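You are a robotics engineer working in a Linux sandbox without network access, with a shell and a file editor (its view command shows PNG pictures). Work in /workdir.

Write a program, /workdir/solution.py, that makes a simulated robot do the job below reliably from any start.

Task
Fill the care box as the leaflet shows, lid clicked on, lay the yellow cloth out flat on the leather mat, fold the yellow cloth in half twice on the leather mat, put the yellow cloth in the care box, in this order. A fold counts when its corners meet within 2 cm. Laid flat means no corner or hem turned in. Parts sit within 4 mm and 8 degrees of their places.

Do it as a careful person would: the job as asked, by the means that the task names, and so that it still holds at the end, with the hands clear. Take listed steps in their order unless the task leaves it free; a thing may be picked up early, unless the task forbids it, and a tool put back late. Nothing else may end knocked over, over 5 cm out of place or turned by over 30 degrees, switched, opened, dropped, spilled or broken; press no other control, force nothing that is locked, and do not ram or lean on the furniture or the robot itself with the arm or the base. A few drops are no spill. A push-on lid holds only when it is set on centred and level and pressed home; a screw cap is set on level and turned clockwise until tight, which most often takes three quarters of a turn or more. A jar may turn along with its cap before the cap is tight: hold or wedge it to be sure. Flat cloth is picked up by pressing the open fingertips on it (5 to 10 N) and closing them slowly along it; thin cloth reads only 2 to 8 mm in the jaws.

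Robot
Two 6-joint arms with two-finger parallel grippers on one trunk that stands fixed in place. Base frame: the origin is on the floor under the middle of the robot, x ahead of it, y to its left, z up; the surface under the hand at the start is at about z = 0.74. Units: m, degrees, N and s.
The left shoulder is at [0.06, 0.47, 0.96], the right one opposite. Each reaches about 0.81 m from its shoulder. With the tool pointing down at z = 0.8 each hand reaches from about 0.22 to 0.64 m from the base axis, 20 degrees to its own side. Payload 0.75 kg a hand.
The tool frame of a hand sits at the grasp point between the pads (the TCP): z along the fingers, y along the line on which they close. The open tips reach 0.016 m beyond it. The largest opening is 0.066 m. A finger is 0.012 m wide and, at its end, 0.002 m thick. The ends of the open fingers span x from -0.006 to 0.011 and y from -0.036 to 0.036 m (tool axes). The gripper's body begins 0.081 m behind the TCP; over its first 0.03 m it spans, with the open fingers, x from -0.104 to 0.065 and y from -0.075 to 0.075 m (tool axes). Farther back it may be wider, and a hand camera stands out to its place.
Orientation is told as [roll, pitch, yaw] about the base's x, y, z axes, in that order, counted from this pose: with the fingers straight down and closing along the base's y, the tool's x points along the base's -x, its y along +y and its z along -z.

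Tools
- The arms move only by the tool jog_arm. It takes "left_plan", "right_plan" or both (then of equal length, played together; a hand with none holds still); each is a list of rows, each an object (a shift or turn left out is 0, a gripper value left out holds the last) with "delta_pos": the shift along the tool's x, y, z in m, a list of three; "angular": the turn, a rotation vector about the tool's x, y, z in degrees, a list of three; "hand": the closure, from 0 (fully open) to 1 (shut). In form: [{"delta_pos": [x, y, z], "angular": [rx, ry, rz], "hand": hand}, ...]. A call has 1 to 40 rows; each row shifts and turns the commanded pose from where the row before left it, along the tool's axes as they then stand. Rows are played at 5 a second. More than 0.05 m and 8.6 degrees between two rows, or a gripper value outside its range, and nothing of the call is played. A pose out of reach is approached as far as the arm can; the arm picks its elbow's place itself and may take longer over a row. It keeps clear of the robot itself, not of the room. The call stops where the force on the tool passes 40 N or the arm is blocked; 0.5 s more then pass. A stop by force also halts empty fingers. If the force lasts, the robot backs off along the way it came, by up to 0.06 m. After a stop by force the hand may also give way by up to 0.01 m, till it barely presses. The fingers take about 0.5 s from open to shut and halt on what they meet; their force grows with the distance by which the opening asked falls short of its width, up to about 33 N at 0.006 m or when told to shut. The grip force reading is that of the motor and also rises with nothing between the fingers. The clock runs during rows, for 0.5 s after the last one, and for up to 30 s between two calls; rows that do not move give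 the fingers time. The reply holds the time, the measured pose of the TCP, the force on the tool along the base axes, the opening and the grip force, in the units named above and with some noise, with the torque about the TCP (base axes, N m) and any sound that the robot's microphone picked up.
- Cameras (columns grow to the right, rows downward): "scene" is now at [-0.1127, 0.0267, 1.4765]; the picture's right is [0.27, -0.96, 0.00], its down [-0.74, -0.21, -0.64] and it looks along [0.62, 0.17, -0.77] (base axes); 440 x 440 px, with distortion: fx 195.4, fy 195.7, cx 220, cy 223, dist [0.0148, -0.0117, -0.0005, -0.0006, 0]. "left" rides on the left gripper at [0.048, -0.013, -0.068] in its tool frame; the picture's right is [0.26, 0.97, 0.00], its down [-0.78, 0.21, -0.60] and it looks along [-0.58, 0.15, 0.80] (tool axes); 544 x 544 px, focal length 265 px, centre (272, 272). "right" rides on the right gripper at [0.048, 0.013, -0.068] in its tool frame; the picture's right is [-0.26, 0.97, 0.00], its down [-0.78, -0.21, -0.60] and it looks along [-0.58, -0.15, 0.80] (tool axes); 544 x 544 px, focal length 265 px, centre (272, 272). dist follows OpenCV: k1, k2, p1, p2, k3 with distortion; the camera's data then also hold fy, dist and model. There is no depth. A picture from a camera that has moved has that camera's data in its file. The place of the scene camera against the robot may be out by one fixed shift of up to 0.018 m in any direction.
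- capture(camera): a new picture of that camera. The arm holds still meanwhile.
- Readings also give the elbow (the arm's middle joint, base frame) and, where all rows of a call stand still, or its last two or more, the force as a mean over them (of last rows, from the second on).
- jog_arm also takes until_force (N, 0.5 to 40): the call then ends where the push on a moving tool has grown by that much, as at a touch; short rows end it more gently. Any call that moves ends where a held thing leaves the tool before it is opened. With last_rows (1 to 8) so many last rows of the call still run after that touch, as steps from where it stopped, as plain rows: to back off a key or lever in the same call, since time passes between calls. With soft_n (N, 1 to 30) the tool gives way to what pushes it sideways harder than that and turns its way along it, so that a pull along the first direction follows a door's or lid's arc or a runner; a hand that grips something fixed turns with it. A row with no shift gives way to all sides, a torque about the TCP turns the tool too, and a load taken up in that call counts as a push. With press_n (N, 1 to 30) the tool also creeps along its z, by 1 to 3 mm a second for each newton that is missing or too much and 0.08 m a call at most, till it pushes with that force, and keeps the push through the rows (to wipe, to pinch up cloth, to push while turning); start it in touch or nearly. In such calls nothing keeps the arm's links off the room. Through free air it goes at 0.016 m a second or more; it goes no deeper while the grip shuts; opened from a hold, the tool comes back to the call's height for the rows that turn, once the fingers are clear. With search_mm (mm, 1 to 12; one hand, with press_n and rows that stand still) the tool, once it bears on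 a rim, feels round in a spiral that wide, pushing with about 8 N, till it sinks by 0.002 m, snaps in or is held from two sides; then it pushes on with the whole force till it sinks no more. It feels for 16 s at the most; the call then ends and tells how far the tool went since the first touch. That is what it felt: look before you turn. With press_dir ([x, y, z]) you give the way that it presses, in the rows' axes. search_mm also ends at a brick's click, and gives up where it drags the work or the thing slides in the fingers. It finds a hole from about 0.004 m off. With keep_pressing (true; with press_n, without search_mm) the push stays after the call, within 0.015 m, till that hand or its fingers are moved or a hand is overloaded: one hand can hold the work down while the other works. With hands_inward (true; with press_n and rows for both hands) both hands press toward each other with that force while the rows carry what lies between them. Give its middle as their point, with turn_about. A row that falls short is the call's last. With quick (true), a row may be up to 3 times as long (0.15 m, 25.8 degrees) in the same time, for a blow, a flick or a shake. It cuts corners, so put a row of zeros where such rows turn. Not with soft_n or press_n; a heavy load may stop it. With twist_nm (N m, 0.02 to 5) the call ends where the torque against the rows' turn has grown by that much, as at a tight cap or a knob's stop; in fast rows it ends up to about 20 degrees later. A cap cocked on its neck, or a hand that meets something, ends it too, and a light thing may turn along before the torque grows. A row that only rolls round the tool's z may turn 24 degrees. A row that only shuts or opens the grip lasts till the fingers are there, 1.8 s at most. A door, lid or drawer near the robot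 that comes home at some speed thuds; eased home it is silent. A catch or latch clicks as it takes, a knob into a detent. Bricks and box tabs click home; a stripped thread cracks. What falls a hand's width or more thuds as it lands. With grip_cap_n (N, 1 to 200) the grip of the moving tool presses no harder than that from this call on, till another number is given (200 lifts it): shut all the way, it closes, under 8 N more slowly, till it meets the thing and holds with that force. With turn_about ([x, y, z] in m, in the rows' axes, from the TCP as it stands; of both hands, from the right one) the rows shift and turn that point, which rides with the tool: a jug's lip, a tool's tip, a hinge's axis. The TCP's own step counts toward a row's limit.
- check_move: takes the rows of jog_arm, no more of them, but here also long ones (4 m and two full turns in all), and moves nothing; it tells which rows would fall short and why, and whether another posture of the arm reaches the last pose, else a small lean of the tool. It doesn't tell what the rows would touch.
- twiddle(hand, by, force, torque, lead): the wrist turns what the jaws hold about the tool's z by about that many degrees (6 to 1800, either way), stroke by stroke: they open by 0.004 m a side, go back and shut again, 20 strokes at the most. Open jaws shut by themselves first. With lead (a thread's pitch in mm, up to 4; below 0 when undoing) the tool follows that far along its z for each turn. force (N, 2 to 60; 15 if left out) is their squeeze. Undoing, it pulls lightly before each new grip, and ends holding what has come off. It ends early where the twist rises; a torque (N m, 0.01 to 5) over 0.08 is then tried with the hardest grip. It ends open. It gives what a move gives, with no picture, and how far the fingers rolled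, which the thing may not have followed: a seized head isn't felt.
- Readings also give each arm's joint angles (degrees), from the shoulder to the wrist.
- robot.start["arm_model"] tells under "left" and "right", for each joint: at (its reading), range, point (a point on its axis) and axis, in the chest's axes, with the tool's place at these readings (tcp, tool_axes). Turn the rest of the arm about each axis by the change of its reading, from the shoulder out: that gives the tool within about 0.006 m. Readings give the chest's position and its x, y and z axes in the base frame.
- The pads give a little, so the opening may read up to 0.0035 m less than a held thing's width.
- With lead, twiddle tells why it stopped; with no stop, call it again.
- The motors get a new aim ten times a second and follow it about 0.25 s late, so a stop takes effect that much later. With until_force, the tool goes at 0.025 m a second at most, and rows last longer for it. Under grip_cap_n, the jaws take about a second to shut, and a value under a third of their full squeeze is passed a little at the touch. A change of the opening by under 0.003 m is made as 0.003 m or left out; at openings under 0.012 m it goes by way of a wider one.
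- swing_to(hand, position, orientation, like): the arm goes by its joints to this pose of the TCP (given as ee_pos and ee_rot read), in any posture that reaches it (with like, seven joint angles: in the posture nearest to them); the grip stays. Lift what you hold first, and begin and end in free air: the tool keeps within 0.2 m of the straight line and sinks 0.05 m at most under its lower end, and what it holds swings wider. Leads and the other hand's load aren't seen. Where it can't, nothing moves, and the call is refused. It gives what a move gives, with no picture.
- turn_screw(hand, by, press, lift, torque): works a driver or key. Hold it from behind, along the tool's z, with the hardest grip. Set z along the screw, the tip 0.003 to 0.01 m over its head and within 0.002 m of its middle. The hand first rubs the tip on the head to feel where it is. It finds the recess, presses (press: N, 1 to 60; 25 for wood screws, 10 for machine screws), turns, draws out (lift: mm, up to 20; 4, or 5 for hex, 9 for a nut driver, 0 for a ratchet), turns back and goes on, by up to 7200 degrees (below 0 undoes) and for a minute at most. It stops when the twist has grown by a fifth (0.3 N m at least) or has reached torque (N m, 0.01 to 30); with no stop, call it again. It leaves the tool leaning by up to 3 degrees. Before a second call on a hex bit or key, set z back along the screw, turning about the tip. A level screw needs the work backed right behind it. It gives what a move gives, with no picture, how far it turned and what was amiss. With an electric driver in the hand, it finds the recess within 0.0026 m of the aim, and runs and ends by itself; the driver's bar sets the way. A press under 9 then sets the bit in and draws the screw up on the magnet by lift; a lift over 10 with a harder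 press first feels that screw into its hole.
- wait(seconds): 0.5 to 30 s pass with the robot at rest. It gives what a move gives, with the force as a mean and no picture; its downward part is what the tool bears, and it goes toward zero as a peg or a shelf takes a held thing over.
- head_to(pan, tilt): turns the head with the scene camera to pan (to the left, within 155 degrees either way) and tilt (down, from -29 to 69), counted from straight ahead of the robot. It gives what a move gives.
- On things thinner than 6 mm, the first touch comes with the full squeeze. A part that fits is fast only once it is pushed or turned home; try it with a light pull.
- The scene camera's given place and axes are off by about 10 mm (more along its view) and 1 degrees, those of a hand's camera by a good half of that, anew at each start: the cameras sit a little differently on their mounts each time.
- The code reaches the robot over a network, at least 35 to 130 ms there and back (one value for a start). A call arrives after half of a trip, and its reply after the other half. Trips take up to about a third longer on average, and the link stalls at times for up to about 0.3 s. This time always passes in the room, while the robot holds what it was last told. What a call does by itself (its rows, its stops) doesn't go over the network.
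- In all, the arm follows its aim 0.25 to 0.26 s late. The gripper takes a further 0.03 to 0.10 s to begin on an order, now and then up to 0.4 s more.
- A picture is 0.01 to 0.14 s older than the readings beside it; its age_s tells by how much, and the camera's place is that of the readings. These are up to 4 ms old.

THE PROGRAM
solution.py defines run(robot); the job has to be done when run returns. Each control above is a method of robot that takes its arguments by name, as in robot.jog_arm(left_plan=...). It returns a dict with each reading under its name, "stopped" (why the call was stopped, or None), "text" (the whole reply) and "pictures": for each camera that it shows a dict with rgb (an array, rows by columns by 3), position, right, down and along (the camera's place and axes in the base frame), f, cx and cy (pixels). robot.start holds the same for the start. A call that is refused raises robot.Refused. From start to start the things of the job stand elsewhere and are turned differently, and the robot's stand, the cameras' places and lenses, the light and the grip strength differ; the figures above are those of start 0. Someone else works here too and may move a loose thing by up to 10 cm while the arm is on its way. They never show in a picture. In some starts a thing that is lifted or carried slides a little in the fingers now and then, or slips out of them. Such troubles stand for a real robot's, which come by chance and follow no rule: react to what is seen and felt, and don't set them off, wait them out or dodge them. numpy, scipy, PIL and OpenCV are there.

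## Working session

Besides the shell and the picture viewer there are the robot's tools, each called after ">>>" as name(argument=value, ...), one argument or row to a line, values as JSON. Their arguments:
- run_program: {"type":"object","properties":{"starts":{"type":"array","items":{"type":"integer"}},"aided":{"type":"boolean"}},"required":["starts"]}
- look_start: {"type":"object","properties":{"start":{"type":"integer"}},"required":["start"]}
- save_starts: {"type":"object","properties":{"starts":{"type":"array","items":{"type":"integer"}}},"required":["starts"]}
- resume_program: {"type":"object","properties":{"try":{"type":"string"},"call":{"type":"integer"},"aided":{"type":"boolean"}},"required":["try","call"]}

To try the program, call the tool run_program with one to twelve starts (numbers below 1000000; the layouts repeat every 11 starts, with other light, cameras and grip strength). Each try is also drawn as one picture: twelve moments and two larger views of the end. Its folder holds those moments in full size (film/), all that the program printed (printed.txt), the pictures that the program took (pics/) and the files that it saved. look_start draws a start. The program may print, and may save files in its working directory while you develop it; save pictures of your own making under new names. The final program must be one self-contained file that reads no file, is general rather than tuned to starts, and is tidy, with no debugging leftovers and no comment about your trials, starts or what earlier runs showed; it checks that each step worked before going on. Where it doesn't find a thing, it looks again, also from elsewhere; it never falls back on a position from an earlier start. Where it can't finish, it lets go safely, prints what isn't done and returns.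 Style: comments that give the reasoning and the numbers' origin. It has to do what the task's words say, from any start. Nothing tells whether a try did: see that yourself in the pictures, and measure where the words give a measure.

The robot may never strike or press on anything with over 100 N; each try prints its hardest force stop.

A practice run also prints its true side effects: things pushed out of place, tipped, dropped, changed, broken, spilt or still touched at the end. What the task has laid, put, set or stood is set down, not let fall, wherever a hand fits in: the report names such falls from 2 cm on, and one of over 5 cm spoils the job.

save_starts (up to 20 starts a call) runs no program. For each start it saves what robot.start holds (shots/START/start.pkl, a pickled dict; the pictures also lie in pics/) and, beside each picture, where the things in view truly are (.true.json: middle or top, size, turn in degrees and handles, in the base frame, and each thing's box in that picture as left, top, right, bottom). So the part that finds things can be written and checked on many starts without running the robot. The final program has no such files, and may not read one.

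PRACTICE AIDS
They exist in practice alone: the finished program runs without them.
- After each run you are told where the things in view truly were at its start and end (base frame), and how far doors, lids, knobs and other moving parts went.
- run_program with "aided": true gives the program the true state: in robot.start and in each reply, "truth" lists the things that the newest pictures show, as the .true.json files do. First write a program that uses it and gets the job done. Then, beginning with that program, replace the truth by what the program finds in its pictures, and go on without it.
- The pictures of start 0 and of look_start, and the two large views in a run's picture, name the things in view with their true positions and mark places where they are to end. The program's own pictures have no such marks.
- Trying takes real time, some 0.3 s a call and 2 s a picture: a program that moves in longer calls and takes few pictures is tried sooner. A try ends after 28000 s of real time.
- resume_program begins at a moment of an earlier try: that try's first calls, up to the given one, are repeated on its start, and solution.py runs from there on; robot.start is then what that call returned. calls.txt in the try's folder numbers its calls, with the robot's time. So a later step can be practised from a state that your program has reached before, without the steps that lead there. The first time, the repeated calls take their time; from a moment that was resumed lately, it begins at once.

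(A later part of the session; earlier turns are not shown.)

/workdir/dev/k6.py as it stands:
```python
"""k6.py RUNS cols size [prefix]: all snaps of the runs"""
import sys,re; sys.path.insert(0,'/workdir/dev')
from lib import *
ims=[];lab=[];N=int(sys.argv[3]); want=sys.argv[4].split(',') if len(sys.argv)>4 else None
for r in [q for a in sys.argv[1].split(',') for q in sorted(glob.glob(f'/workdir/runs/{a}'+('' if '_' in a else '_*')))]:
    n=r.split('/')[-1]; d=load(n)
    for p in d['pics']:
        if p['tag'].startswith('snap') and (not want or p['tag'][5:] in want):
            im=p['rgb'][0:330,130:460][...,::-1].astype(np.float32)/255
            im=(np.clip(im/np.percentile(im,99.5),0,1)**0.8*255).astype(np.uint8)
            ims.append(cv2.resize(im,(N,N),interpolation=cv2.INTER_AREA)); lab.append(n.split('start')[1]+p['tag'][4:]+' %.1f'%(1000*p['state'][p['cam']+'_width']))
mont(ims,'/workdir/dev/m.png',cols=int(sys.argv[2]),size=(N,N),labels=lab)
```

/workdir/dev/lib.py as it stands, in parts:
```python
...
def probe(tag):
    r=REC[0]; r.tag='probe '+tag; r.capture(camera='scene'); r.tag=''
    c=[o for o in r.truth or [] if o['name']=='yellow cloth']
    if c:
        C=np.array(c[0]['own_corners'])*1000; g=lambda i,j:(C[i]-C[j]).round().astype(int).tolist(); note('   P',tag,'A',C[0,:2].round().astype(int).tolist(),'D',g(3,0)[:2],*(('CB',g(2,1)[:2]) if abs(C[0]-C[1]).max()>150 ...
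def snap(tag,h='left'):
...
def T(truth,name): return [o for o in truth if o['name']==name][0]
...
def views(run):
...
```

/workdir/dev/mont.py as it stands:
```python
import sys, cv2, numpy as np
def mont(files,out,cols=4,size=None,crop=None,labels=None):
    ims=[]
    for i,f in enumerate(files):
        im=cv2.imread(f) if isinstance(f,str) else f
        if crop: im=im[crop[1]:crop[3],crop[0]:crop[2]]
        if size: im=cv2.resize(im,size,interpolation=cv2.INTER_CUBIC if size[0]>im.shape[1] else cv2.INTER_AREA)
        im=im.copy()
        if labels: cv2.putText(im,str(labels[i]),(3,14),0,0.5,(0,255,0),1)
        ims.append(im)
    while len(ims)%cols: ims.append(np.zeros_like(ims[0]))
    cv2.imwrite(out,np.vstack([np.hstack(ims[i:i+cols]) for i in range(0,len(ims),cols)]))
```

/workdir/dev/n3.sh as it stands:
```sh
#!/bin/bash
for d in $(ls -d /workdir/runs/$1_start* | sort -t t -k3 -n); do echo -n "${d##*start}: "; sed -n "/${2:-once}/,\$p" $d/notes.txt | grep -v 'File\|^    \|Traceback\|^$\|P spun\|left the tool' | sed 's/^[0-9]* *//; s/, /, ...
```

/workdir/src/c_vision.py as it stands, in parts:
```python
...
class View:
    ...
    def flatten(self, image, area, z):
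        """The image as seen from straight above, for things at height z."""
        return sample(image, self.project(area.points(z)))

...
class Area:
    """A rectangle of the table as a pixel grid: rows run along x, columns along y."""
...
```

>>> run_program(
  starts=[0,1,2,3,5,6,8,9,10,11,12,16],
  aided=true,
)

```text
start 0: the program ran to its end; ended at 333 s after 221 calls; force stops 0; side effects: none; picture: runs/158_start0/film.png
truly, at the start (base frame, m): care box middle [0.435, 0.39, 0.753], turned -28.0 degrees; polish tin middle [0.567, -0.036, 0.759], turned -91.0 degrees; polish brush middle [0.638, -0.175, 0.757], turned 77.0 degrees; polish tin lid middle [0.513, -0.116, 0.745], turned -83.0 degrees; yellow cloth middle [0.389, -0.132, 0.758], its own corners [[0.358, -0.022, 0.741], [0.364, -0.124, 0.741], [0.49, -0.228, 0.741], [0.319, -0.151, 0.741]], 24% lying open; leather mat top [0.455, 0.195, 0.742], turned -90.0 degrees; care box top [0.418, 0.357, 0.747], turned -28.0 degrees; long candle arm middle [0.31, -0.595, 0.769], turned -90.0 degrees; candlestick foot middle [0.49, -0.595, 0.819], turned -90.0 degrees; drip pan middle [0.41, -0.355, 0.745], turned -90.0 degrees; drip pan middle [0.315, -0.355, 0.745], turned -90.0 degrees
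truly, at the end (base frame, m): care box middle [0.454, 0.503, 0.751], turned -91.0 degrees; polish tin middle [0.567, -0.036, 0.759], turned -91.0 degrees; polish brush middle [0.638, -0.175, 0.757], turned 77.0 degrees; polish tin lid middle [0.513, -0.116, 0.745], turned -83.0 degrees; yellow cloth middle [0.388, 0.288, 0.747], its own corners [[0.453, 0.378, 0.743], [0.429, 0.375, 0.748], [0.465, 0.21, 0.744], [0.452, 0.375, 0.743]], 32% lying open; leather mat top [0.455, 0.195, 0.742], turned -90.0 degrees; care box top [0.417, 0.504, 0.745], turned -91.0 degrees; drip pan middle [0.315, -0.355, 0.745], turned -90.0 degrees; drip pan middle [0.41, -0.355, 0.745], turned -90.0 degrees; long candle arm middle [0.31, -0.595, 0.769], turned -90.0 degrees; drip pan middle [0.315, -0.26, 0.745], turned -90.0 degrees; drip pan middle [0.41, -0.26, 0.745], turned -90.0 degrees; drip pan middle [0.5, -0.307, 0.745], turned -90.0 degrees; candlestick foot middle [0.49, -0.595, 0.819], turned -90.0 degrees; short candle arm middle [0.585, -0.32, 0.767], turned -90.0 degrees; care kit leaflet middle [0.791, 0.219, 0.873], turned -81.0 degrees

start 1: the program ran to its end; ended at 329 s after 219 calls; force stops 0; side effects: none; picture: runs/158_start1/film.png
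truly, at the start (base frame, m): care box middle [0.425, 0.459, 0.752], turned 81.0 degrees; polish tin middle [0.517, -0.023, 0.759], turned -69.0 degrees; polish brush middle [0.651, -0.134, 0.757], turned 77.0 degrees; polish tin lid middle [0.557, -0.11, 0.745], turned 173.0 degrees; yellow cloth middle [0.389, -0.132, 0.758], its own corners [[0.358, -0.022, 0.741], [0.364, -0.124, 0.741], [0.49, -0.229, 0.741], [0.319, -0.151, 0.741]], 24% lying open; leather mat top [0.455, 0.195, 0.742], turned -90.0 degrees; care box top [0.461, 0.453, 0.746], turned 81.0 degrees; drip pan middle [0.315, -0.26, 0.745], turned -90.0 degrees; drip pan middle [0.41, -0.26, 0.745], turned -90.0 degrees; drip pan middle [0.315, -0.355, 0.745], turned -90.0 degrees; drip pan middle [0.5, -0.307, 0.745], turned -90.0 degrees; drip pan middle [0.41, -0.355, 0.745], turned -90.0 degrees; short candle arm middle [0.585, -0.32, 0.767], turned -90.0 degrees
truly, at the end (base frame, m): care box middle [0.46, 0.501, 0.751], turned -92.0 degrees; polish tin middle [0.517, -0.023, 0.759], turned -69.0 degrees; polish brush middle [0.651, -0.134, 0.757], turned 77.0 degrees; polish tin lid middle [0.557, -0.11, 0.745], turned 173.0 degrees; yellow cloth middle [0.389, 0.244, 0.749], its own corners [[0.444, 0.336, 0.747], [0.419, 0.339, 0.761], [0.486, 0.171, 0.743], [0.439, 0.34, 0.743]], 31% lying open; leather mat top [0.455, 0.195, 0.742], turned -90.0 degrees; care box top [0.423, 0.502, 0.745], turned -92.0 degrees; drip pan middle [0.315, -0.355, 0.745], turned -90.0 degrees; drip pan middle [0.41, -0.355, 0.745], turned -90.0 degrees; long candle arm middle [0.31, -0.595, 0.769], turned -90.0 degrees; drip pan middle [0.315, -0.26, 0.745], turned -90.0 degrees; drip pan middle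 [0.41, -0.26, 0.745], turned -90.0 degrees; drip pan middle [0.5, -0.307, 0.745], turned -90.0 degrees; candlestick foot middle [0.49, -0.595, 0.819], turned -90.0 degrees; short candle arm middle [0.585, -0.32, 0.767], turned -90.0 degrees

start 2: the program ran to its end; ended at 98 s after 69 calls; force stops 0; side effects: none; picture: runs/158_start2/film.png
truly, at the start (base frame, m): care box middle [0.457, 0.382, 0.753], turned 84.0 degrees; polish tin middle [0.476, -0.088, 0.759], turned -104.0 degrees; polish brush middle [0.615, -0.075, 0.757], turned -3.0 degrees; polish tin lid middle [0.607, -0.167, 0.745], turned 68.0 degrees; yellow cloth middle [0.389, -0.132, 0.758], its own corners [[0.358, -0.022, 0.741], [0.364, -0.124, 0.741], [0.49, -0.229, 0.741], [0.319, -0.151, 0.741]], 24% lying open; leather mat top [0.455, 0.195, 0.742], turned -90.0 degrees; care box top [0.494, 0.378, 0.747], turned 84.0 degrees; drip pan middle [0.315, -0.26, 0.745], turned -90.0 degrees; drip pan middle [0.41, -0.26, 0.745], turned -90.0 degrees; drip pan middle [0.5, -0.307, 0.745], turned -90.0 degrees; drip pan middle [0.315, -0.355, 0.745], turned -90.0 degrees; drip pan middle [0.41, -0.355, 0.745], turned -90.0 degrees; short candle arm middle [0.585, -0.32, 0.767], turned -90.0 degrees
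truly, at the end (base frame, m): care box middle [0.44, 0.503, 0.751], turned -90.0 degrees; polish tin middle [0.476, -0.088, 0.759], turned -104.0 degrees; polish brush middle [0.615, -0.075, 0.757], turned -3.0 degrees; polish tin lid middle [0.607, -0.167, 0.745], turned 68.0 degrees; yellow cloth middle [0.372, -0.143, 0.755], its own corners [[0.347, -0.015, 0.742], [0.354, -0.126, 0.741], [0.475, -0.218, 0.741], [0.285, -0.196, 0.741]], 26% lying open; leather mat top [0.455, 0.195, 0.742], turned -90.0 degrees; care box top [0.403, 0.503, 0.745], turned -90.0 degrees; drip pan middle [0.41, -0.26, 0.745], turned -90.0 degrees; drip pan middle [0.315, -0.26, 0.745], turned -90.0 degrees; drip pan middle [0.41, -0.355, 0.745], turned -90.0 degrees; drip pan middle [0.5, -0.307, 0.745], turned -90.0 degrees; drip pan middle [0.315, -0.355, 0.745], turned -90.0 degrees; short candle arm middle [0.585, -0.32, 0.767], turned -90.0 degrees; flat offcut middle [0.265, 0.752, 0.888], turned -173.0 degrees; large forged hook middle [0.07, 0.73, 0.883], turned -172.0 degrees; large forged hook middle [0.12, 0.82, 0.883], turned -158.0 degrees
TypeError("'NoneType' object is not callable")

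start 3: the program ran to its end; ended at 301 s after 212 calls; force stops 0; side effects: none; picture: runs/158_start3/film.png
truly, at the start (base frame, m): care box middle [0.387, 0.442, 0.752], turned -178.0 degrees; polish tin middle [0.661, 0.179, 0.76], turned -9.0 degrees; polish brush middle [0.559, -0.066, 0.757], turned -2.0 degrees; polish tin lid middle [0.614, -0.151, 0.745], turned 100.0 degrees; yellow cloth middle [0.389, -0.132, 0.758], its own corners [[0.358, -0.022, 0.741], [0.364, -0.124, 0.741], [0.49, -0.228, 0.741], [0.319, -0.151, 0.741]], 24% lying open; leather mat top [0.455, 0.195, 0.742], turned -90.0 degrees; care box top [0.385, 0.479, 0.746], turned -178.0 degrees; drip pan middle [0.315, -0.26, 0.745], turned -90.0 degrees; drip pan middle [0.41, -0.26, 0.745], turned -90.0 degrees; drip pan middle [0.5, -0.307, 0.745], turned -90.0 degrees; drip pan middle [0.315, -0.355, 0.745], turned -90.0 degrees; drip pan middle [0.41, -0.355, 0.745], turned -90.0 degrees; care kit leaflet middle [0.812, 0.159, 0.873], turned -87.0 degrees; short candle arm middle [0.585, -0.32, 0.767], turned -90.0 degrees
truly, at the end (base frame, m): care box middle [0.456, 0.502, 0.751], turned -90.0 degrees; polish tin middle [0.661, 0.179, 0.76], turned -9.0 degrees; polish brush middle [0.559, -0.066, 0.757], turned -2.0 degrees; polish tin lid middle [0.614, -0.151, 0.745], turned 100.0 degrees; yellow cloth middle [0.388, 0.307, 0.747], its own corners [[0.458, 0.375, 0.745], [0.461, 0.363, 0.774], [0.425, 0.284, 0.755], [0.454, 0.374, 0.743]], 24% lying open; leather mat top [0.455, 0.195, 0.742], turned -90.0 degrees; care box top [0.419, 0.502, 0.745], turned -90.0 degrees; drip pan middle [0.315, -0.355, 0.745], turned -90.0 degrees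; drip pan middle [0.41, -0.355, 0.745], turned -90.0 degrees; long candle arm middle [0.31, -0.595, 0.769], turned -90.0 degrees; drip pan middle [0.315, -0.26, 0.745], turned -90.0 degrees; drip pan middle [0.41, -0.26, 0.745], turned -90.0 degrees; drip pan middle [0.5, -0.307, 0.745], turned -90.0 degrees; candlestick foot middle [0.49, -0.595, 0.819], turned -90.0 degrees; short candle arm middle [0.585, -0.32, 0.767], turned -90.0 degrees

start 5: the program ran to its end; ended at 312 s after 211 calls; force stops 0; side effects: none; picture: runs/158_start5/film.png
truly, at the start (base frame, m): care box middle [0.471, 0.415, 0.753], turned -11.0 degrees; polish tin middle [0.521, -0.056, 0.759], turned 172.0 degrees; polish brush middle [0.608, -0.087, 0.757], turned 102.0 degrees; polish tin lid middle [0.522, -0.142, 0.745], turned 95.0 degrees; yellow cloth middle [0.389, -0.132, 0.758], its own corners [[0.358, -0.022, 0.741], [0.364, -0.124, 0.741], [0.49, -0.228, 0.741], [0.319, -0.151, 0.741]], 24% lying open; leather mat top [0.455, 0.195, 0.742], turned -90.0 degrees; care box top [0.464, 0.378, 0.747], turned -11.0 degrees; drip pan middle [0.315, -0.26, 0.745], turned -90.0 degrees; drip pan middle [0.41, -0.26, 0.745], turned -90.0 degrees; drip pan middle [0.315, -0.355, 0.745], turned -90.0 degrees; drip pan middle [0.5, -0.307, 0.745], turned -90.0 degrees; drip pan middle [0.41, -0.355, 0.745], turned -90.0 degrees; short candle arm middle [0.585, -0.32, 0.767], turned -90.0 degrees
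truly, at the end (base frame, m): care box middle [0.449, 0.502, 0.751], turned -91.0 degrees; polish tin middle [0.521, -0.056, 0.759], turned 172.0 degrees; polish brush middle [0.608, -0.087, 0.757], turned 102.0 degrees; polish tin lid middle [0.522, -0.142, 0.745], turned 95.0 degrees; yellow cloth middle [0.395, 0.242, 0.747], its own corners [[0.463, 0.329, 0.745], [0.439, 0.27, 0.769], [0.464, 0.147, 0.743], [0.458, 0.332, 0.743]], 32% lying open; leather mat top [0.455, 0.195, 0.742], turned -90.0 degrees; care box top [0.412, 0.503, 0.745], turned -91.0 degrees; drip pan middle [0.315, -0.355, 0.745], turned -90.0 degrees; drip pan middle [0.41, -0.355, 0.745], turned -90.0 degrees; long candle arm middle [0.31, -0.595, 0.769], turned -90.0 degrees; drip pan middle [0.315, -0.26, 0.745], turned -90.0 degrees; drip pan middle [0.41, -0.26, 0.745], turned -90.0 degrees; drip pan middle [0.5, -0.307, 0.745], turned -90.0 degrees; candlestick foot middle [0.49, -0.595, 0.819], turned -90.0 degrees; short candle arm middle [0.585, -0.32, 0.767], turned -90.0 degrees

start 6: the program ran to its end; ended at 288 s after 200 calls; force stops 0; side effects: none; picture: runs/158_start6/film.png
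truly, at the start (base frame, m): care box middle [0.489, 0.421, 0.753], turned -162.0 degrees; polish tin middle [0.576, -0.02, 0.759], turned -97.0 degrees; polish brush middle [0.676, 0.196, 0.757], turned -101.0 degrees; polish tin lid middle [0.616, -0.114, 0.745], turned -123.0 degrees; yellow cloth middle [0.389, -0.132, 0.758], its own corners [[0.358, -0.022, 0.741], [0.364, -0.124, 0.741], [0.49, -0.229, 0.741], [0.319, -0.151, 0.741]], 24% lying open; leather mat top [0.455, 0.195, 0.742], turned -90.0 degrees; care box top [0.478, 0.456, 0.746], turned -162.0 degrees; long candle arm middle [0.31, -0.595, 0.769], turned -90.0 degrees; candlestick foot middle [0.49, -0.595, 0.819], turned -90.0 degrees; drip pan middle [0.41, -0.355, 0.745], turned -90.0 degrees; drip pan middle [0.315, -0.355, 0.745], turned -90.0 degrees; candlestick leaflet middle [0.779, -0.595, 0.873], turned -90.0 degrees; drip pan middle [0.5, -0.307, 0.745], turned -90.0 degrees
truly, at the end (base frame, m): care box middle [0.451, 0.503, 0.751], turned -90.0 degrees; polish tin middle [0.576, -0.02, 0.759], turned -97.0 degrees; polish brush middle [0.676, 0.196, 0.757], turned -101.0 degrees; polish tin lid middle [0.616, -0.114, 0.745], turned -123.0 degrees; yellow cloth middle [0.39, 0.254, 0.749], its own corners [[0.435, 0.352, 0.743], [0.376, 0.252, 0.745], [0.495, 0.22, 0.743], [0.461, 0.336, 0.749]], 33% lying open; leather mat top [0.455, 0.195, 0.742], turned -90.0 degrees; care box top [0.414, 0.503, 0.745], turned -90.0 degrees; drip pan middle [0.315, -0.355, 0.745], turned -90.0 degrees; drip pan middle [0.41, -0.355, 0.745], turned -90.0 degrees; long candle arm middle [0.31, -0.595, 0.769], turned -90.0 degrees; drip pan middle [0.315, -0.26, 0.745], turned -90.0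 degrees; drip pan middle [0.41, -0.26, 0.745], turned -90.0 degrees; drip pan middle [0.5, -0.307, 0.745], turned -90.0 degrees; candlestick foot middle [0.49, -0.595, 0.819], turned -90.0 degrees; short candle arm middle [0.585, -0.32, 0.767], turned -90.0 degrees

start 8: the program ran to its end; ended at 322 s after 213 calls; force stops 0; side effects: none; picture: runs/158_start8/film.png
truly, at the start (base frame, m): care box middle [0.537, 0.444, 0.753], turned -9.0 degrees; polish tin middle [0.483, -0.009, 0.759], turned 81.0 degrees; polish brush middle [0.625, 0.081, 0.759], turned 124.0 degrees; polish tin lid middle [0.615, -0.061, 0.745], turned -85.0 degrees; yellow cloth middle [0.389, -0.082, 0.758], its own corners [[0.358, 0.028, 0.741], [0.364, -0.074, 0.741], [0.49, -0.179, 0.741], [0.319, -0.101, 0.741]], 24% lying open; leather mat top [0.455, 0.245, 0.742], turned -90.0 degrees; care box top [0.531, 0.408, 0.747], turned -9.0 degrees; drip pan middle [0.315, -0.21, 0.745], turned -90.0 degrees; drip pan middle [0.41, -0.21, 0.745], turned -90.0 degrees; care kit leaflet middle [0.805, 0.309, 0.873], turned -87.0 degrees; drip pan middle [0.315, -0.305, 0.745], turned -90.0 degrees; drip pan middle [0.41, -0.305, 0.745], turned -90.0 degrees
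truly, at the end (base frame, m): care box middle [0.456, 0.553, 0.751], turned -90.0 degrees; polish tin middle [0.483, -0.009, 0.759], turned 81.0 degrees; polish brush middle [0.625, 0.081, 0.759], turned 124.0 degrees; polish tin lid middle [0.615, -0.061, 0.745], turned -85.0 degrees; yellow cloth middle [0.394, 0.27, 0.746], its own corners [[0.455, 0.361, 0.745], [0.446, 0.302, 0.748], [0.468, 0.182, 0.743], [0.451, 0.362, 0.744]], 31% lying open; leather mat top [0.455, 0.245, 0.742], turned -90.0 degrees; care box top [0.419, 0.553, 0.745], turned -90.0 degrees; long candle arm middle [0.31, -0.545, 0.769], turned -90.0 degrees; drip pan middle [0.315, -0.305, 0.745], turned -90.0 degrees; drip pan middle [0.41, -0.305, 0.745], turned -90.0 degrees; candlestick foot middle [0.49, -0.545, 0.819], turned -90.0 degrees; drip pan middle [0.315, -0.21, 0.745], turned -90.0 degrees; drip pan middle [0.41, -0.21, 0.745], turned -90.0 degrees; drip pan middle [0.5, -0.257, 0.745], turned -90.0 degrees; short candle arm middle [0.585, -0.27, 0.767], turned -90.0 degrees; care kit leaflet middle [0.805, 0.309, 0.873], turned -87.0 degrees

start 9: the program ran to its end; ended at 322 s after 219 calls; force stops 0; side effects: none; picture: runs/158_start9/film.png
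truly, at the start (base frame, m): care box middle [0.414, 0.419, 0.753], turned 177.0 degrees; polish tin middle [0.59, -0.036, 0.759], turned -91.0 degrees; polish brush middle [0.645, -0.203, 0.757], turned -90.0 degrees; polish tin lid middle [0.522, -0.143, 0.745], turned 49.0 degrees; yellow cloth middle [0.389, -0.132, 0.758], its own corners [[0.358, -0.022, 0.741], [0.364, -0.124, 0.741], [0.49, -0.229, 0.741], [0.319, -0.151, 0.741]], 24% lying open; leather mat top [0.455, 0.195, 0.742], turned -90.0 degrees; care box top [0.416, 0.456, 0.746], turned 177.0 degrees; long candle arm middle [0.31, -0.595, 0.769], turned -90.0 degrees; candlestick foot middle [0.49, -0.595, 0.819], turned -90.0 degrees; care kit leaflet middle [0.771, 0.144, 0.873], turned -89.0 degrees; drip pan middle [0.41, -0.355, 0.745], turned -90.0 degrees; drip pan middle [0.315, -0.355, 0.745], turned -90.0 degrees
truly, at the end (base frame, m): care box middle [0.443, 0.501, 0.751], turned -90.0 degrees; polish tin middle [0.59, -0.036, 0.759], turned -91.0 degrees; polish brush middle [0.645, -0.203, 0.757], turned -90.0 degrees; polish tin lid middle [0.522, -0.143, 0.745], turned 49.0 degrees; yellow cloth middle [0.398, 0.253, 0.747], its own corners [[0.467, 0.344, 0.744], [0.386, 0.257, 0.744], [0.422, 0.132, 0.743], [0.465, 0.341, 0.743]], 30% lying open; leather mat top [0.455, 0.195, 0.742], turned -90.0 degrees; care box top [0.406, 0.502, 0.745], turned -90.0 degrees; drip pan middle [0.315, -0.355, 0.745], turned -90.0 degrees; drip pan middle [0.41, -0.355, 0.745], turned -90.0 degrees; long candle arm middle [0.31, -0.595, 0.769], turned -90.0 degrees; drip pan middle [0.315, -0.26, 0.745], turned -90.0 degrees; drip pan middle [0.41, -0.26, 0.745], turned -90.0 degrees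; drip pan middle [0.5, -0.307, 0.745], turned -90.0 degrees; candlestick foot middle [0.49, -0.595, 0.819], turned -90.0 degrees; short candle arm middle [0.585, -0.32, 0.767], turned -90.0 degrees; care kit leaflet middle [0.771, 0.144, 0.873], turned -89.0 degrees

start 10: the program ran to its end; ended at 273 s after 184 calls; force stops 0; side effects: none; picture: runs/158_start10/film.png
truly, at the start (base frame, m): care box middle [0.491, 0.42, 0.753], turned -123.0 degrees; polish tin middle [0.479, -0.052, 0.759], turned 141.0 degrees; polish brush middle [0.599, -0.077, 0.757], turned -94.0 degrees; polish tin lid middle [0.688, -0.198, 0.745], turned -65.0 degrees; yellow cloth middle [0.389, -0.132, 0.758], its own corners [[0.358, -0.022, 0.741], [0.364, -0.124, 0.741], [0.49, -0.229, 0.741], [0.319, -0.151, 0.741]], 24% lying open; leather mat top [0.455, 0.195, 0.742], turned -90.0 degrees; care box top [0.46, 0.441, 0.746], turned -123.0 degrees; drip pan middle [0.315, -0.26, 0.745], turned -90.0 degrees; drip pan middle [0.41, -0.26, 0.745], turned -90.0 degrees; drip pan middle [0.5, -0.307, 0.745], turned -90.0 degrees; drip pan middle [0.315, -0.355, 0.745], turned -90.0 degrees; drip pan middle [0.41, -0.355, 0.745], turned -90.0 degrees; short candle arm middle [0.585, -0.32, 0.767], turned -90.0 degrees
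truly, at the end (base frame, m): care box middle [0.449, 0.504, 0.751], turned -91.0 degrees; polish tin middle [0.479, -0.052, 0.759], turned 141.0 degrees; polish brush middle [0.599, -0.077, 0.757], turned -94.0 degrees; polish tin lid middle [0.688, -0.198, 0.745], turned -65.0 degrees; yellow cloth middle [0.384, 0.311, 0.747], its own corners [[0.442, 0.389, 0.744], [0.448, 0.342, 0.763], [0.445, 0.347, 0.747], [0.435, 0.389, 0.741]], 24% lying open; leather mat top [0.455, 0.195, 0.742], turned -90.0 degrees; care box top [0.412, 0.504, 0.745], turned -91.0 degrees; drip pan middle [0.315, -0.355, 0.745], turned -90.0 degrees; drip pan middle [0.41, -0.355, 0.745], turned -90.0 degrees; long candle arm middle [0.31, -0.595, 0.769], turned -90.0 degrees; drip pan middle [0.315, -0.26, 0.745], turned -90.0 degrees; drip pan middle [0.41, -0.26, 0.745], turned -90.0 degrees; drip pan middle [0.5, -0.307, 0.745], turned -90.0 degrees; candlestick foot middle [0.49, -0.595, 0.819], turned -90.0 degrees; short candle arm middle [0.585, -0.32, 0.767], turned -90.0 degrees; care kit leaflet middle [0.8, 0.261, 0.873], turned -88.0 degrees

start 11: the program ran to its end; ended at 326 s after 217 calls; force stops 0; side effects: none; picture: runs/158_start11/film.png
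truly, at the start (base frame, m): care box middle [0.435, 0.389, 0.753], turned -28.0 degrees; polish tin middle [0.567, -0.036, 0.759], turned -91.0 degrees; polish brush middle [0.638, -0.176, 0.757], turned 76.0 degrees; polish tin lid middle [0.513, -0.116, 0.745], turned -83.0 degrees; yellow cloth middle [0.389, -0.132, 0.758], its own corners [[0.358, -0.022, 0.741], [0.364, -0.124, 0.741], [0.49, -0.229, 0.741], [0.319, -0.151, 0.741]], 24% lying open; leather mat top [0.455, 0.195, 0.742], turned -90.0 degrees; care box top [0.418, 0.357, 0.747], turned -28.0 degrees; long candle arm middle [0.31, -0.595, 0.769], turned -90.0 degrees; candlestick foot middle [0.49, -0.595, 0.819], turned -90.0 degrees; drip pan middle [0.41, -0.355, 0.745], turned -90.0 degrees; drip pan middle [0.315, -0.355, 0.745], turned -90.0 degrees
truly, at the end (base frame, m): care box middle [0.451, 0.503, 0.751], turned -90.0 degrees; polish tin middle [0.567, -0.036, 0.759], turned -91.0 degrees; polish brush middle [0.638, -0.176, 0.757], turned 76.0 degrees; polish tin lid middle [0.513, -0.116, 0.745], turned -83.0 degrees; yellow cloth middle [0.378, 0.266, 0.747], its own corners [[0.452, 0.332, 0.746], [0.446, 0.294, 0.753], [0.361, 0.247, 0.785], [0.45, 0.336, 0.743]], 23% lying open; leather mat top [0.455, 0.195, 0.742], turned -90.0 degrees; care box top [0.414, 0.503, 0.745], turned -90.0 degrees; drip pan middle [0.315, -0.355, 0.745], turned -90.0 degrees; drip pan middle [0.41, -0.355, 0.745], turned -90.0 degrees; long candle arm middle [0.31, -0.595, 0.769], turned -90.0 degrees; drip pan middle [0.315, -0.26, 0.745], turned -90.0 degrees; drip pan middle [0.41, -0.26, 0.745], turned -90.0 degrees; drip pan middle [0.5, -0.307, 0.745], turned -90.0 degrees; candlestick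 foot middle [0.49, -0.595, 0.819], turned -90.0 degrees; short candle arm middle [0.585, -0.32, 0.767], turned -90.0 degrees; care kit leaflet middle [0.791, 0.218, 0.873], turned -81.0 degrees

start 12: the program ran to its end; ended at 340 s after 224 calls; force stops 0; side effects: none; picture: runs/158_start12/film.png
truly, at the start (base frame, m): care box middle [0.425, 0.459, 0.752], turned 81.0 degrees; polish tin middle [0.517, -0.023, 0.759], turned -69.0 degrees; polish brush middle [0.651, -0.134, 0.757], turned 77.0 degrees; polish tin lid middle [0.557, -0.11, 0.745], turned 173.0 degrees; yellow cloth middle [0.389, -0.132, 0.758], its own corners [[0.358, -0.022, 0.741], [0.364, -0.124, 0.741], [0.49, -0.229, 0.741], [0.319, -0.151, 0.741]], 24% lying open; leather mat top [0.455, 0.195, 0.742], turned -90.0 degrees; care box top [0.461, 0.453, 0.746], turned 81.0 degrees; long candle arm middle [0.31, -0.595, 0.769], turned -90.0 degrees; candlestick foot middle [0.49, -0.595, 0.819], turned -90.0 degrees; drip pan middle [0.41, -0.355, 0.745], turned -90.0 degrees; drip pan middle [0.315, -0.355, 0.745], turned -90.0 degrees
truly, at the end (base frame, m): care box middle [0.46, 0.5, 0.751], turned -92.0 degrees; polish tin middle [0.517, -0.023, 0.759], turned -69.0 degrees; polish brush middle [0.651, -0.134, 0.757], turned 77.0 degrees; polish tin lid middle [0.557, -0.11, 0.745], turned 173.0 degrees; yellow cloth middle [0.393, 0.242, 0.748], its own corners [[0.455, 0.331, 0.747], [0.447, 0.277, 0.749], [0.492, 0.176, 0.743], [0.453, 0.335, 0.743]], 32% lying open; leather mat top [0.455, 0.195, 0.742], turned -90.0 degrees; care box top [0.423, 0.502, 0.745], turned -92.0 degrees; drip pan middle [0.315, -0.355, 0.745], turned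 -90.0 degrees; drip pan middle [0.41, -0.355, 0.745], turned -90.0 degrees; long candle arm middle [0.31, -0.595, 0.769], turned -90.0 degrees; drip pan middle [0.315, -0.26, 0.745], turned -90.0 degrees; drip pan middle [0.41, -0.26, 0.745], turned -90.0 degrees; drip pan middle [0.5, -0.307, 0.745], turned -90.0 degrees; candlestick foot middle [0.49, -0.595, 0.819], turned -90.0 degrees; short candle arm middle [0.585, -0.32, 0.767], turned -90.0 degrees

start 16: the program ran to its end; ended at 314 s after 219 calls; force stops 0; side effects: none; picture: runs/158_start16/film.png
truly, at the start (base frame, m): care box middle [0.472, 0.415, 0.753], turned -11.0 degrees; polish tin middle [0.521, -0.056, 0.759], turned 172.0 degrees; polish brush middle [0.608, -0.088, 0.757], turned 102.0 degrees; polish tin lid middle [0.521, -0.142, 0.745], turned 95.0 degrees; yellow cloth middle [0.389, -0.132, 0.758], its own corners [[0.358, -0.022, 0.741], [0.364, -0.124, 0.741], [0.49, -0.229, 0.741], [0.319, -0.151, 0.741]], 24% lying open; leather mat top [0.455, 0.195, 0.742], turned -90.0 degrees; care box top [0.465, 0.378, 0.747], turned -11.0 degrees; drip pan middle [0.315, -0.26, 0.745], turned -90.0 degrees; drip pan middle [0.41, -0.26, 0.745], turned -90.0 degrees
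truly, at the end (base frame, m): care box middle [0.447, 0.503, 0.751], turned -90.0 degrees; polish tin middle [0.521, -0.056, 0.759], turned 172.0 degrees; polish brush middle [0.608, -0.088, 0.757], turned 102.0 degrees; polish tin lid middle [0.521, -0.142, 0.745], turned 95.0 degrees; yellow cloth middle [0.41, 0.288, 0.747], its own corners [[0.448, 0.392, 0.743], [0.452, 0.32, 0.75], [0.496, 0.217, 0.743], [0.445, 0.388, 0.743]], 31% lying open; leather mat top [0.455, 0.195, 0.742], turned -90.0 degrees; care box top [0.41, 0.503, 0.745], turned -90.0 degrees; drip pan middle [0.315, -0.355, 0.745], turned -90.0 degrees; drip pan middle [0.41, -0.355, 0.745], turned -90.0 degrees; long candle arm middle [0.31, -0.595, 0.769], turned -90.0 degrees; drip pan middle [0.315, -0.26, 0.745], turned -90.0 degrees; drip pan middle [0.41, -0.26, 0.745], turned -90.0 degrees; drip pan middle [0.5, -0.307, 0.745], turned -90.0 degrees; candlestick foot middle [0.49, -0.595, 0.819], turned -90.0 degrees; short candle arm middle [0.585, -0.32, 0.767], turned -90.0 degrees
```

```bash
cd /workdir; for s in 0 1 3 5 6 8 9 10 11 12 16; do echo -n "$s: "; sed -n '/P once/,$p' runs/158_start$s/notes.txt | grep -v "pinch\|twice\|P free" | sed 's/  */ /g; s/^[0-9]* //; s/, /,/g; s/width 0.0*/w/' | tr '\n' '|' | cut -c1-420; echo; done; head -20 runs/158_start2/notes.txt | grep -v "^  \|Trace"; python3 dev/k6.py 158_start0,158_start1,158_start3,158_start5,158_start8,158_start10,158_start12 8 240 half,shut,landed
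```

```text
0: P once A [453,332] D [-1,-4] CB [-1,-5] 755|w3|END 0.006 0.0|w18|P shut A [454,334] D [-1,-3] CB [4,-2] 766|P landed A [453,335] D [-1,-3] B [-63,-86,26] C [18,-167,-1] 781|EDGE 4.7 1.3|P end A [453,378] D [-1,-3] B [-24,-3,5] C [12,-168,1] 774|

1: P once A [459,324] D [-4,5] CB [4,1] 753|w298|END 0.006 0.0|w68|P shut A [459,325] D [-4,5] CB [12,0] 759|P landed A [444,336] D [-5,4] B [-1,-79,-3] C [39,-179,-5] 782|EDGE 7.2 7.7|P end A [444,336] D [-5,4] B [-25,3,14] C [42,-165,-4] 786|

3: P once A [460,337] D [-4,-2] CB [-2,-3] 756|w304|END 0.006 0.0|w76|P shut A [459,332] D [-4,-1] CB [-4,5] 767|P landed A [458,326] D [-3,-1] B [-24,-78,25] C [-61,-113,13] 779|EDGE -5.8 -3.2|P end A [458,375] D [-4,-1] B [3,-12,29] C [-33,-91,10] 774|

5: P once A [466,324] D [-7,2] CB [4,2] 754|w299|END 0.006 0.0|w32|P shut A [466,325] D [-7,3] CB [6,2] 757|P landed A [465,326] D [-6,3] B [-25,-78,1] C [2,-182,-2] 776|EDGE 4.5 2.0|P end A [463,329] D [-5,3] B [-24,-59,24] C [1,-182,-2] 774|

6: P once A [421,336] D [29,-14] CB [-6,-16] 757|w304|END 0.006 0.0|w55|P shut A [422,336] D [28,-12] CB [-6,-11] 768|P landed A [433,349] D [27,-16] B [-33,-123,3] C [61,-153,0] 790|EDGE 15.5 1.9|P end A [435,352] D [26,-16] B [-59,-100,2] C [60,-132,0] 776|

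8: P once A [455,355] D [-3,1] CB [-3,-1] 760|w299|END 0.006 0.0|w32|P shut A [456,356] D [-4,1] CB [-1,4] 764|P landed A [456,357] D [-4,1] B [-22,-81,2] C [8,-183,-2] 780|EDGE 3.5 0.2|P end A [455,361] D [-4,1] B [-9,-59,3] C [13,-179,-2] 767|

9: P once A [466,337] D [-3,-3] CB [-3,-5] 757|w306|END 0.006 0.0|w2|P shut A [468,342] D [-3,-3] CB [-4,-3] 761|P landed A [467,343] D [-2,-3] B [-74,-103,0] C [-47,-215,-1] 780|EDGE 8.0 -0.3|P end A [467,344] D [-2,-3] B [-81,-87,0] C [-45,-212,-1] 769|

10: P once A [458,334] D [-7,1] CB [1,0] 753|w301|END 0.006 0.0|w86|P shut A [457,328] D [-6,1] CB [5,3] 769|P landed A [455,326] D [-6,2] B [-27,-71,26] C [-12,-42,4] 783|EDGE 0.0 -2.7|P end A [442,389] D [-7,0] B [6,-47,19] C [3,-42,3] 776|

11: P once A [455,326] D [-4,4] CB [-1,1] 754|w304|END 0.006 0.0|w53|P shut A [456,326] D [-4,3] CB [11,5] 770|P landed A [452,332] D [-2,4] B [-17,-84,19] C [-84,-122,42] 789|EDGE 12.8 -1.3|P end A [452,332] D [-2,4] B [-6,-38,7] C [-91,-85,39] 785|

12: P once A [457,325] D [-1,3] CB [3,0] 753|w283|END 0.006 0.0|w63|P shut A [457,328] D [-2,3] CB [3,0] 758|P landed A [455,331] D [-2,4] B [-21,-79,2] C [37,-156,-3] 780|EDGE 6.1 1.1|P end A [455,331] D [-2,4] B [-8,-54,2] C [37,-155,-4] 778|

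16: P once A [459,333] D [-3,-4] CB [0,-3] 756|w307|END 0.006 0.0|w22|P shut A [461,335] D [-4,-3] CB [0,-2] 760|P landed A [460,336] D [-4,-3] B [-19,-81,2] C [-2,-182,-1] 778|EDGE 5.6 -0.8|P end A [448,392] D [-3,-4] B [4,-72,7] C [48,-175,0] 769|

35    tips [[496.0, -229.0], [327.0, -152.0]]
35 rough [ 0.401 -0.16   0.747] 0.21
39    take left [326.0, -151.0] True [23, -79]
46    pinch left [ 2.1 -4.9  1.2] 33 0
47    width 0.0
52    take left [291.0, -196.0] True [53, -51]
55    take left [291.0, -195.0] True [52, -51]
55 a corner of the cloth was not gripped; trying again
69    tips [[481.0, -219.0], [293.0, -197.0]]
69 rough [ 0.381 -0.173  0.747] 0.24
TypeError: 'NoneType' object is not callable
```

View /workdir/dev/m.png

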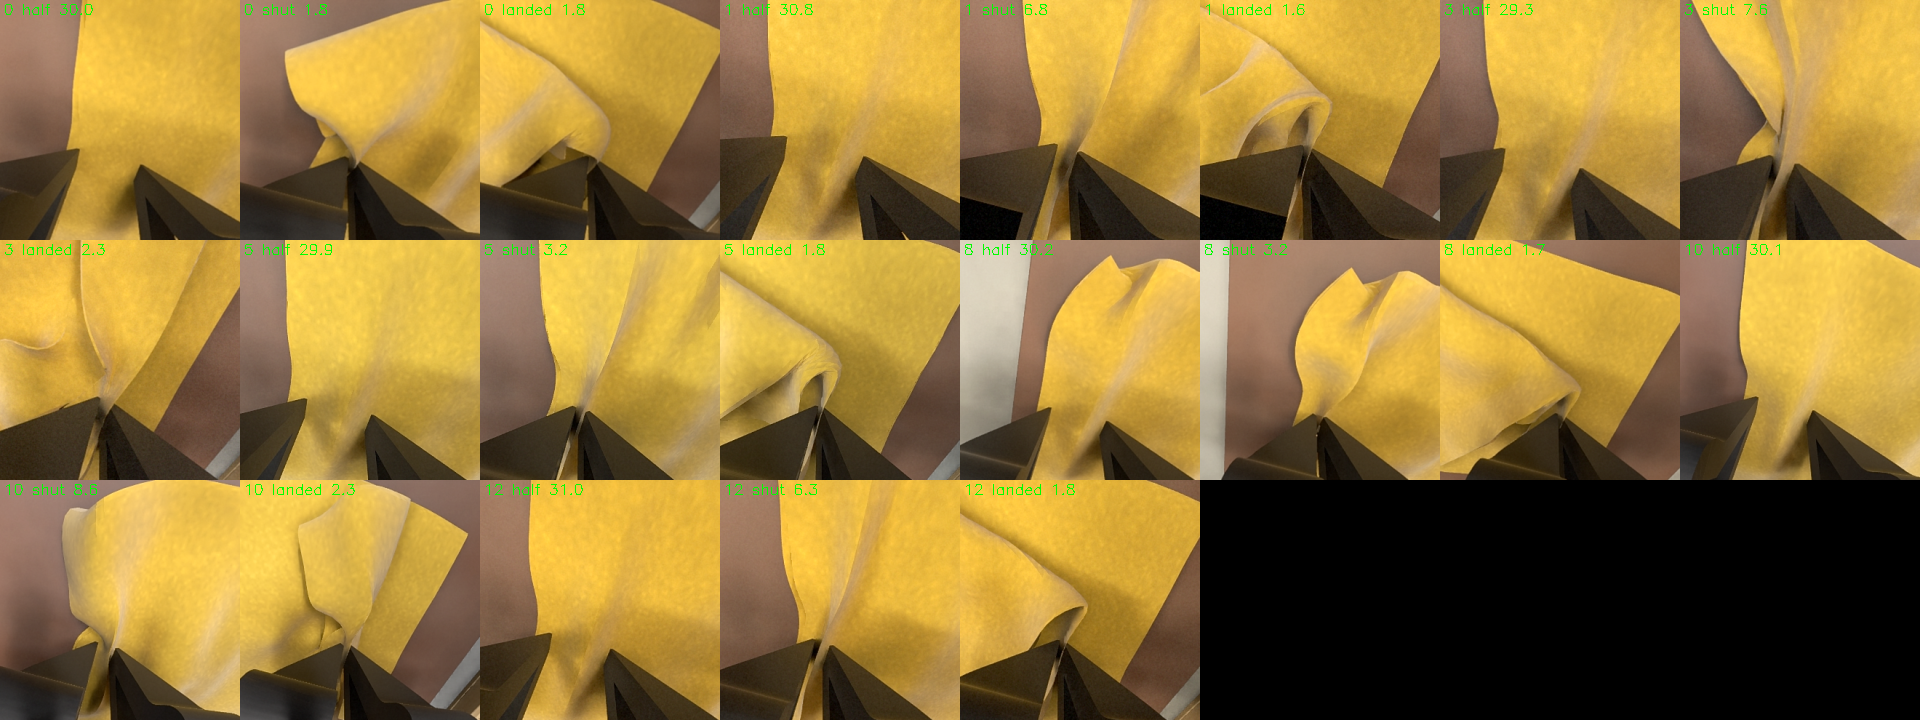

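```bash
cd /workdir; python3 - <<'EOF'
import sys; sys.path.insert(0,'/workdir/dev')
from lib import *
ims=[];lab=[]
for k in (2,1):
  for s in (0,1,6,9,8,2,5,16):
    d,V=views('155_start%d'%s); tags=[p['tag'] for p in d['pics']]; i=tags.index('probe once'); v=V(i-k)
    B=np.array(T(d['pics'][i]['truth'],'yellow cloth')['own_corners'][1])+d['cal']['mat'][:3]-[0.455,0.195,0.742]
    A=Area(B[:2]+[-0.16,-0.02],B[:2]+[0.015,0.08],0.0004); im=v.flatten(v.rgb,A,0.745).astype(np.float32)[::-1,::-1,::-1]
    g=im.mean(2); m=np.percentile(g,60); g=np.clip((g-m)/m*500+150,0,255).astype(np.uint8)
    ims.append(cv2.cvtColor(g,cv2.COLOR_GRAY2BGR)); lab.append(str(s))
mont(ims,'/workdir/dev/m.png',cols=8,size=(240,420),labels=lab)
EOF
```

```text
(no output)
```

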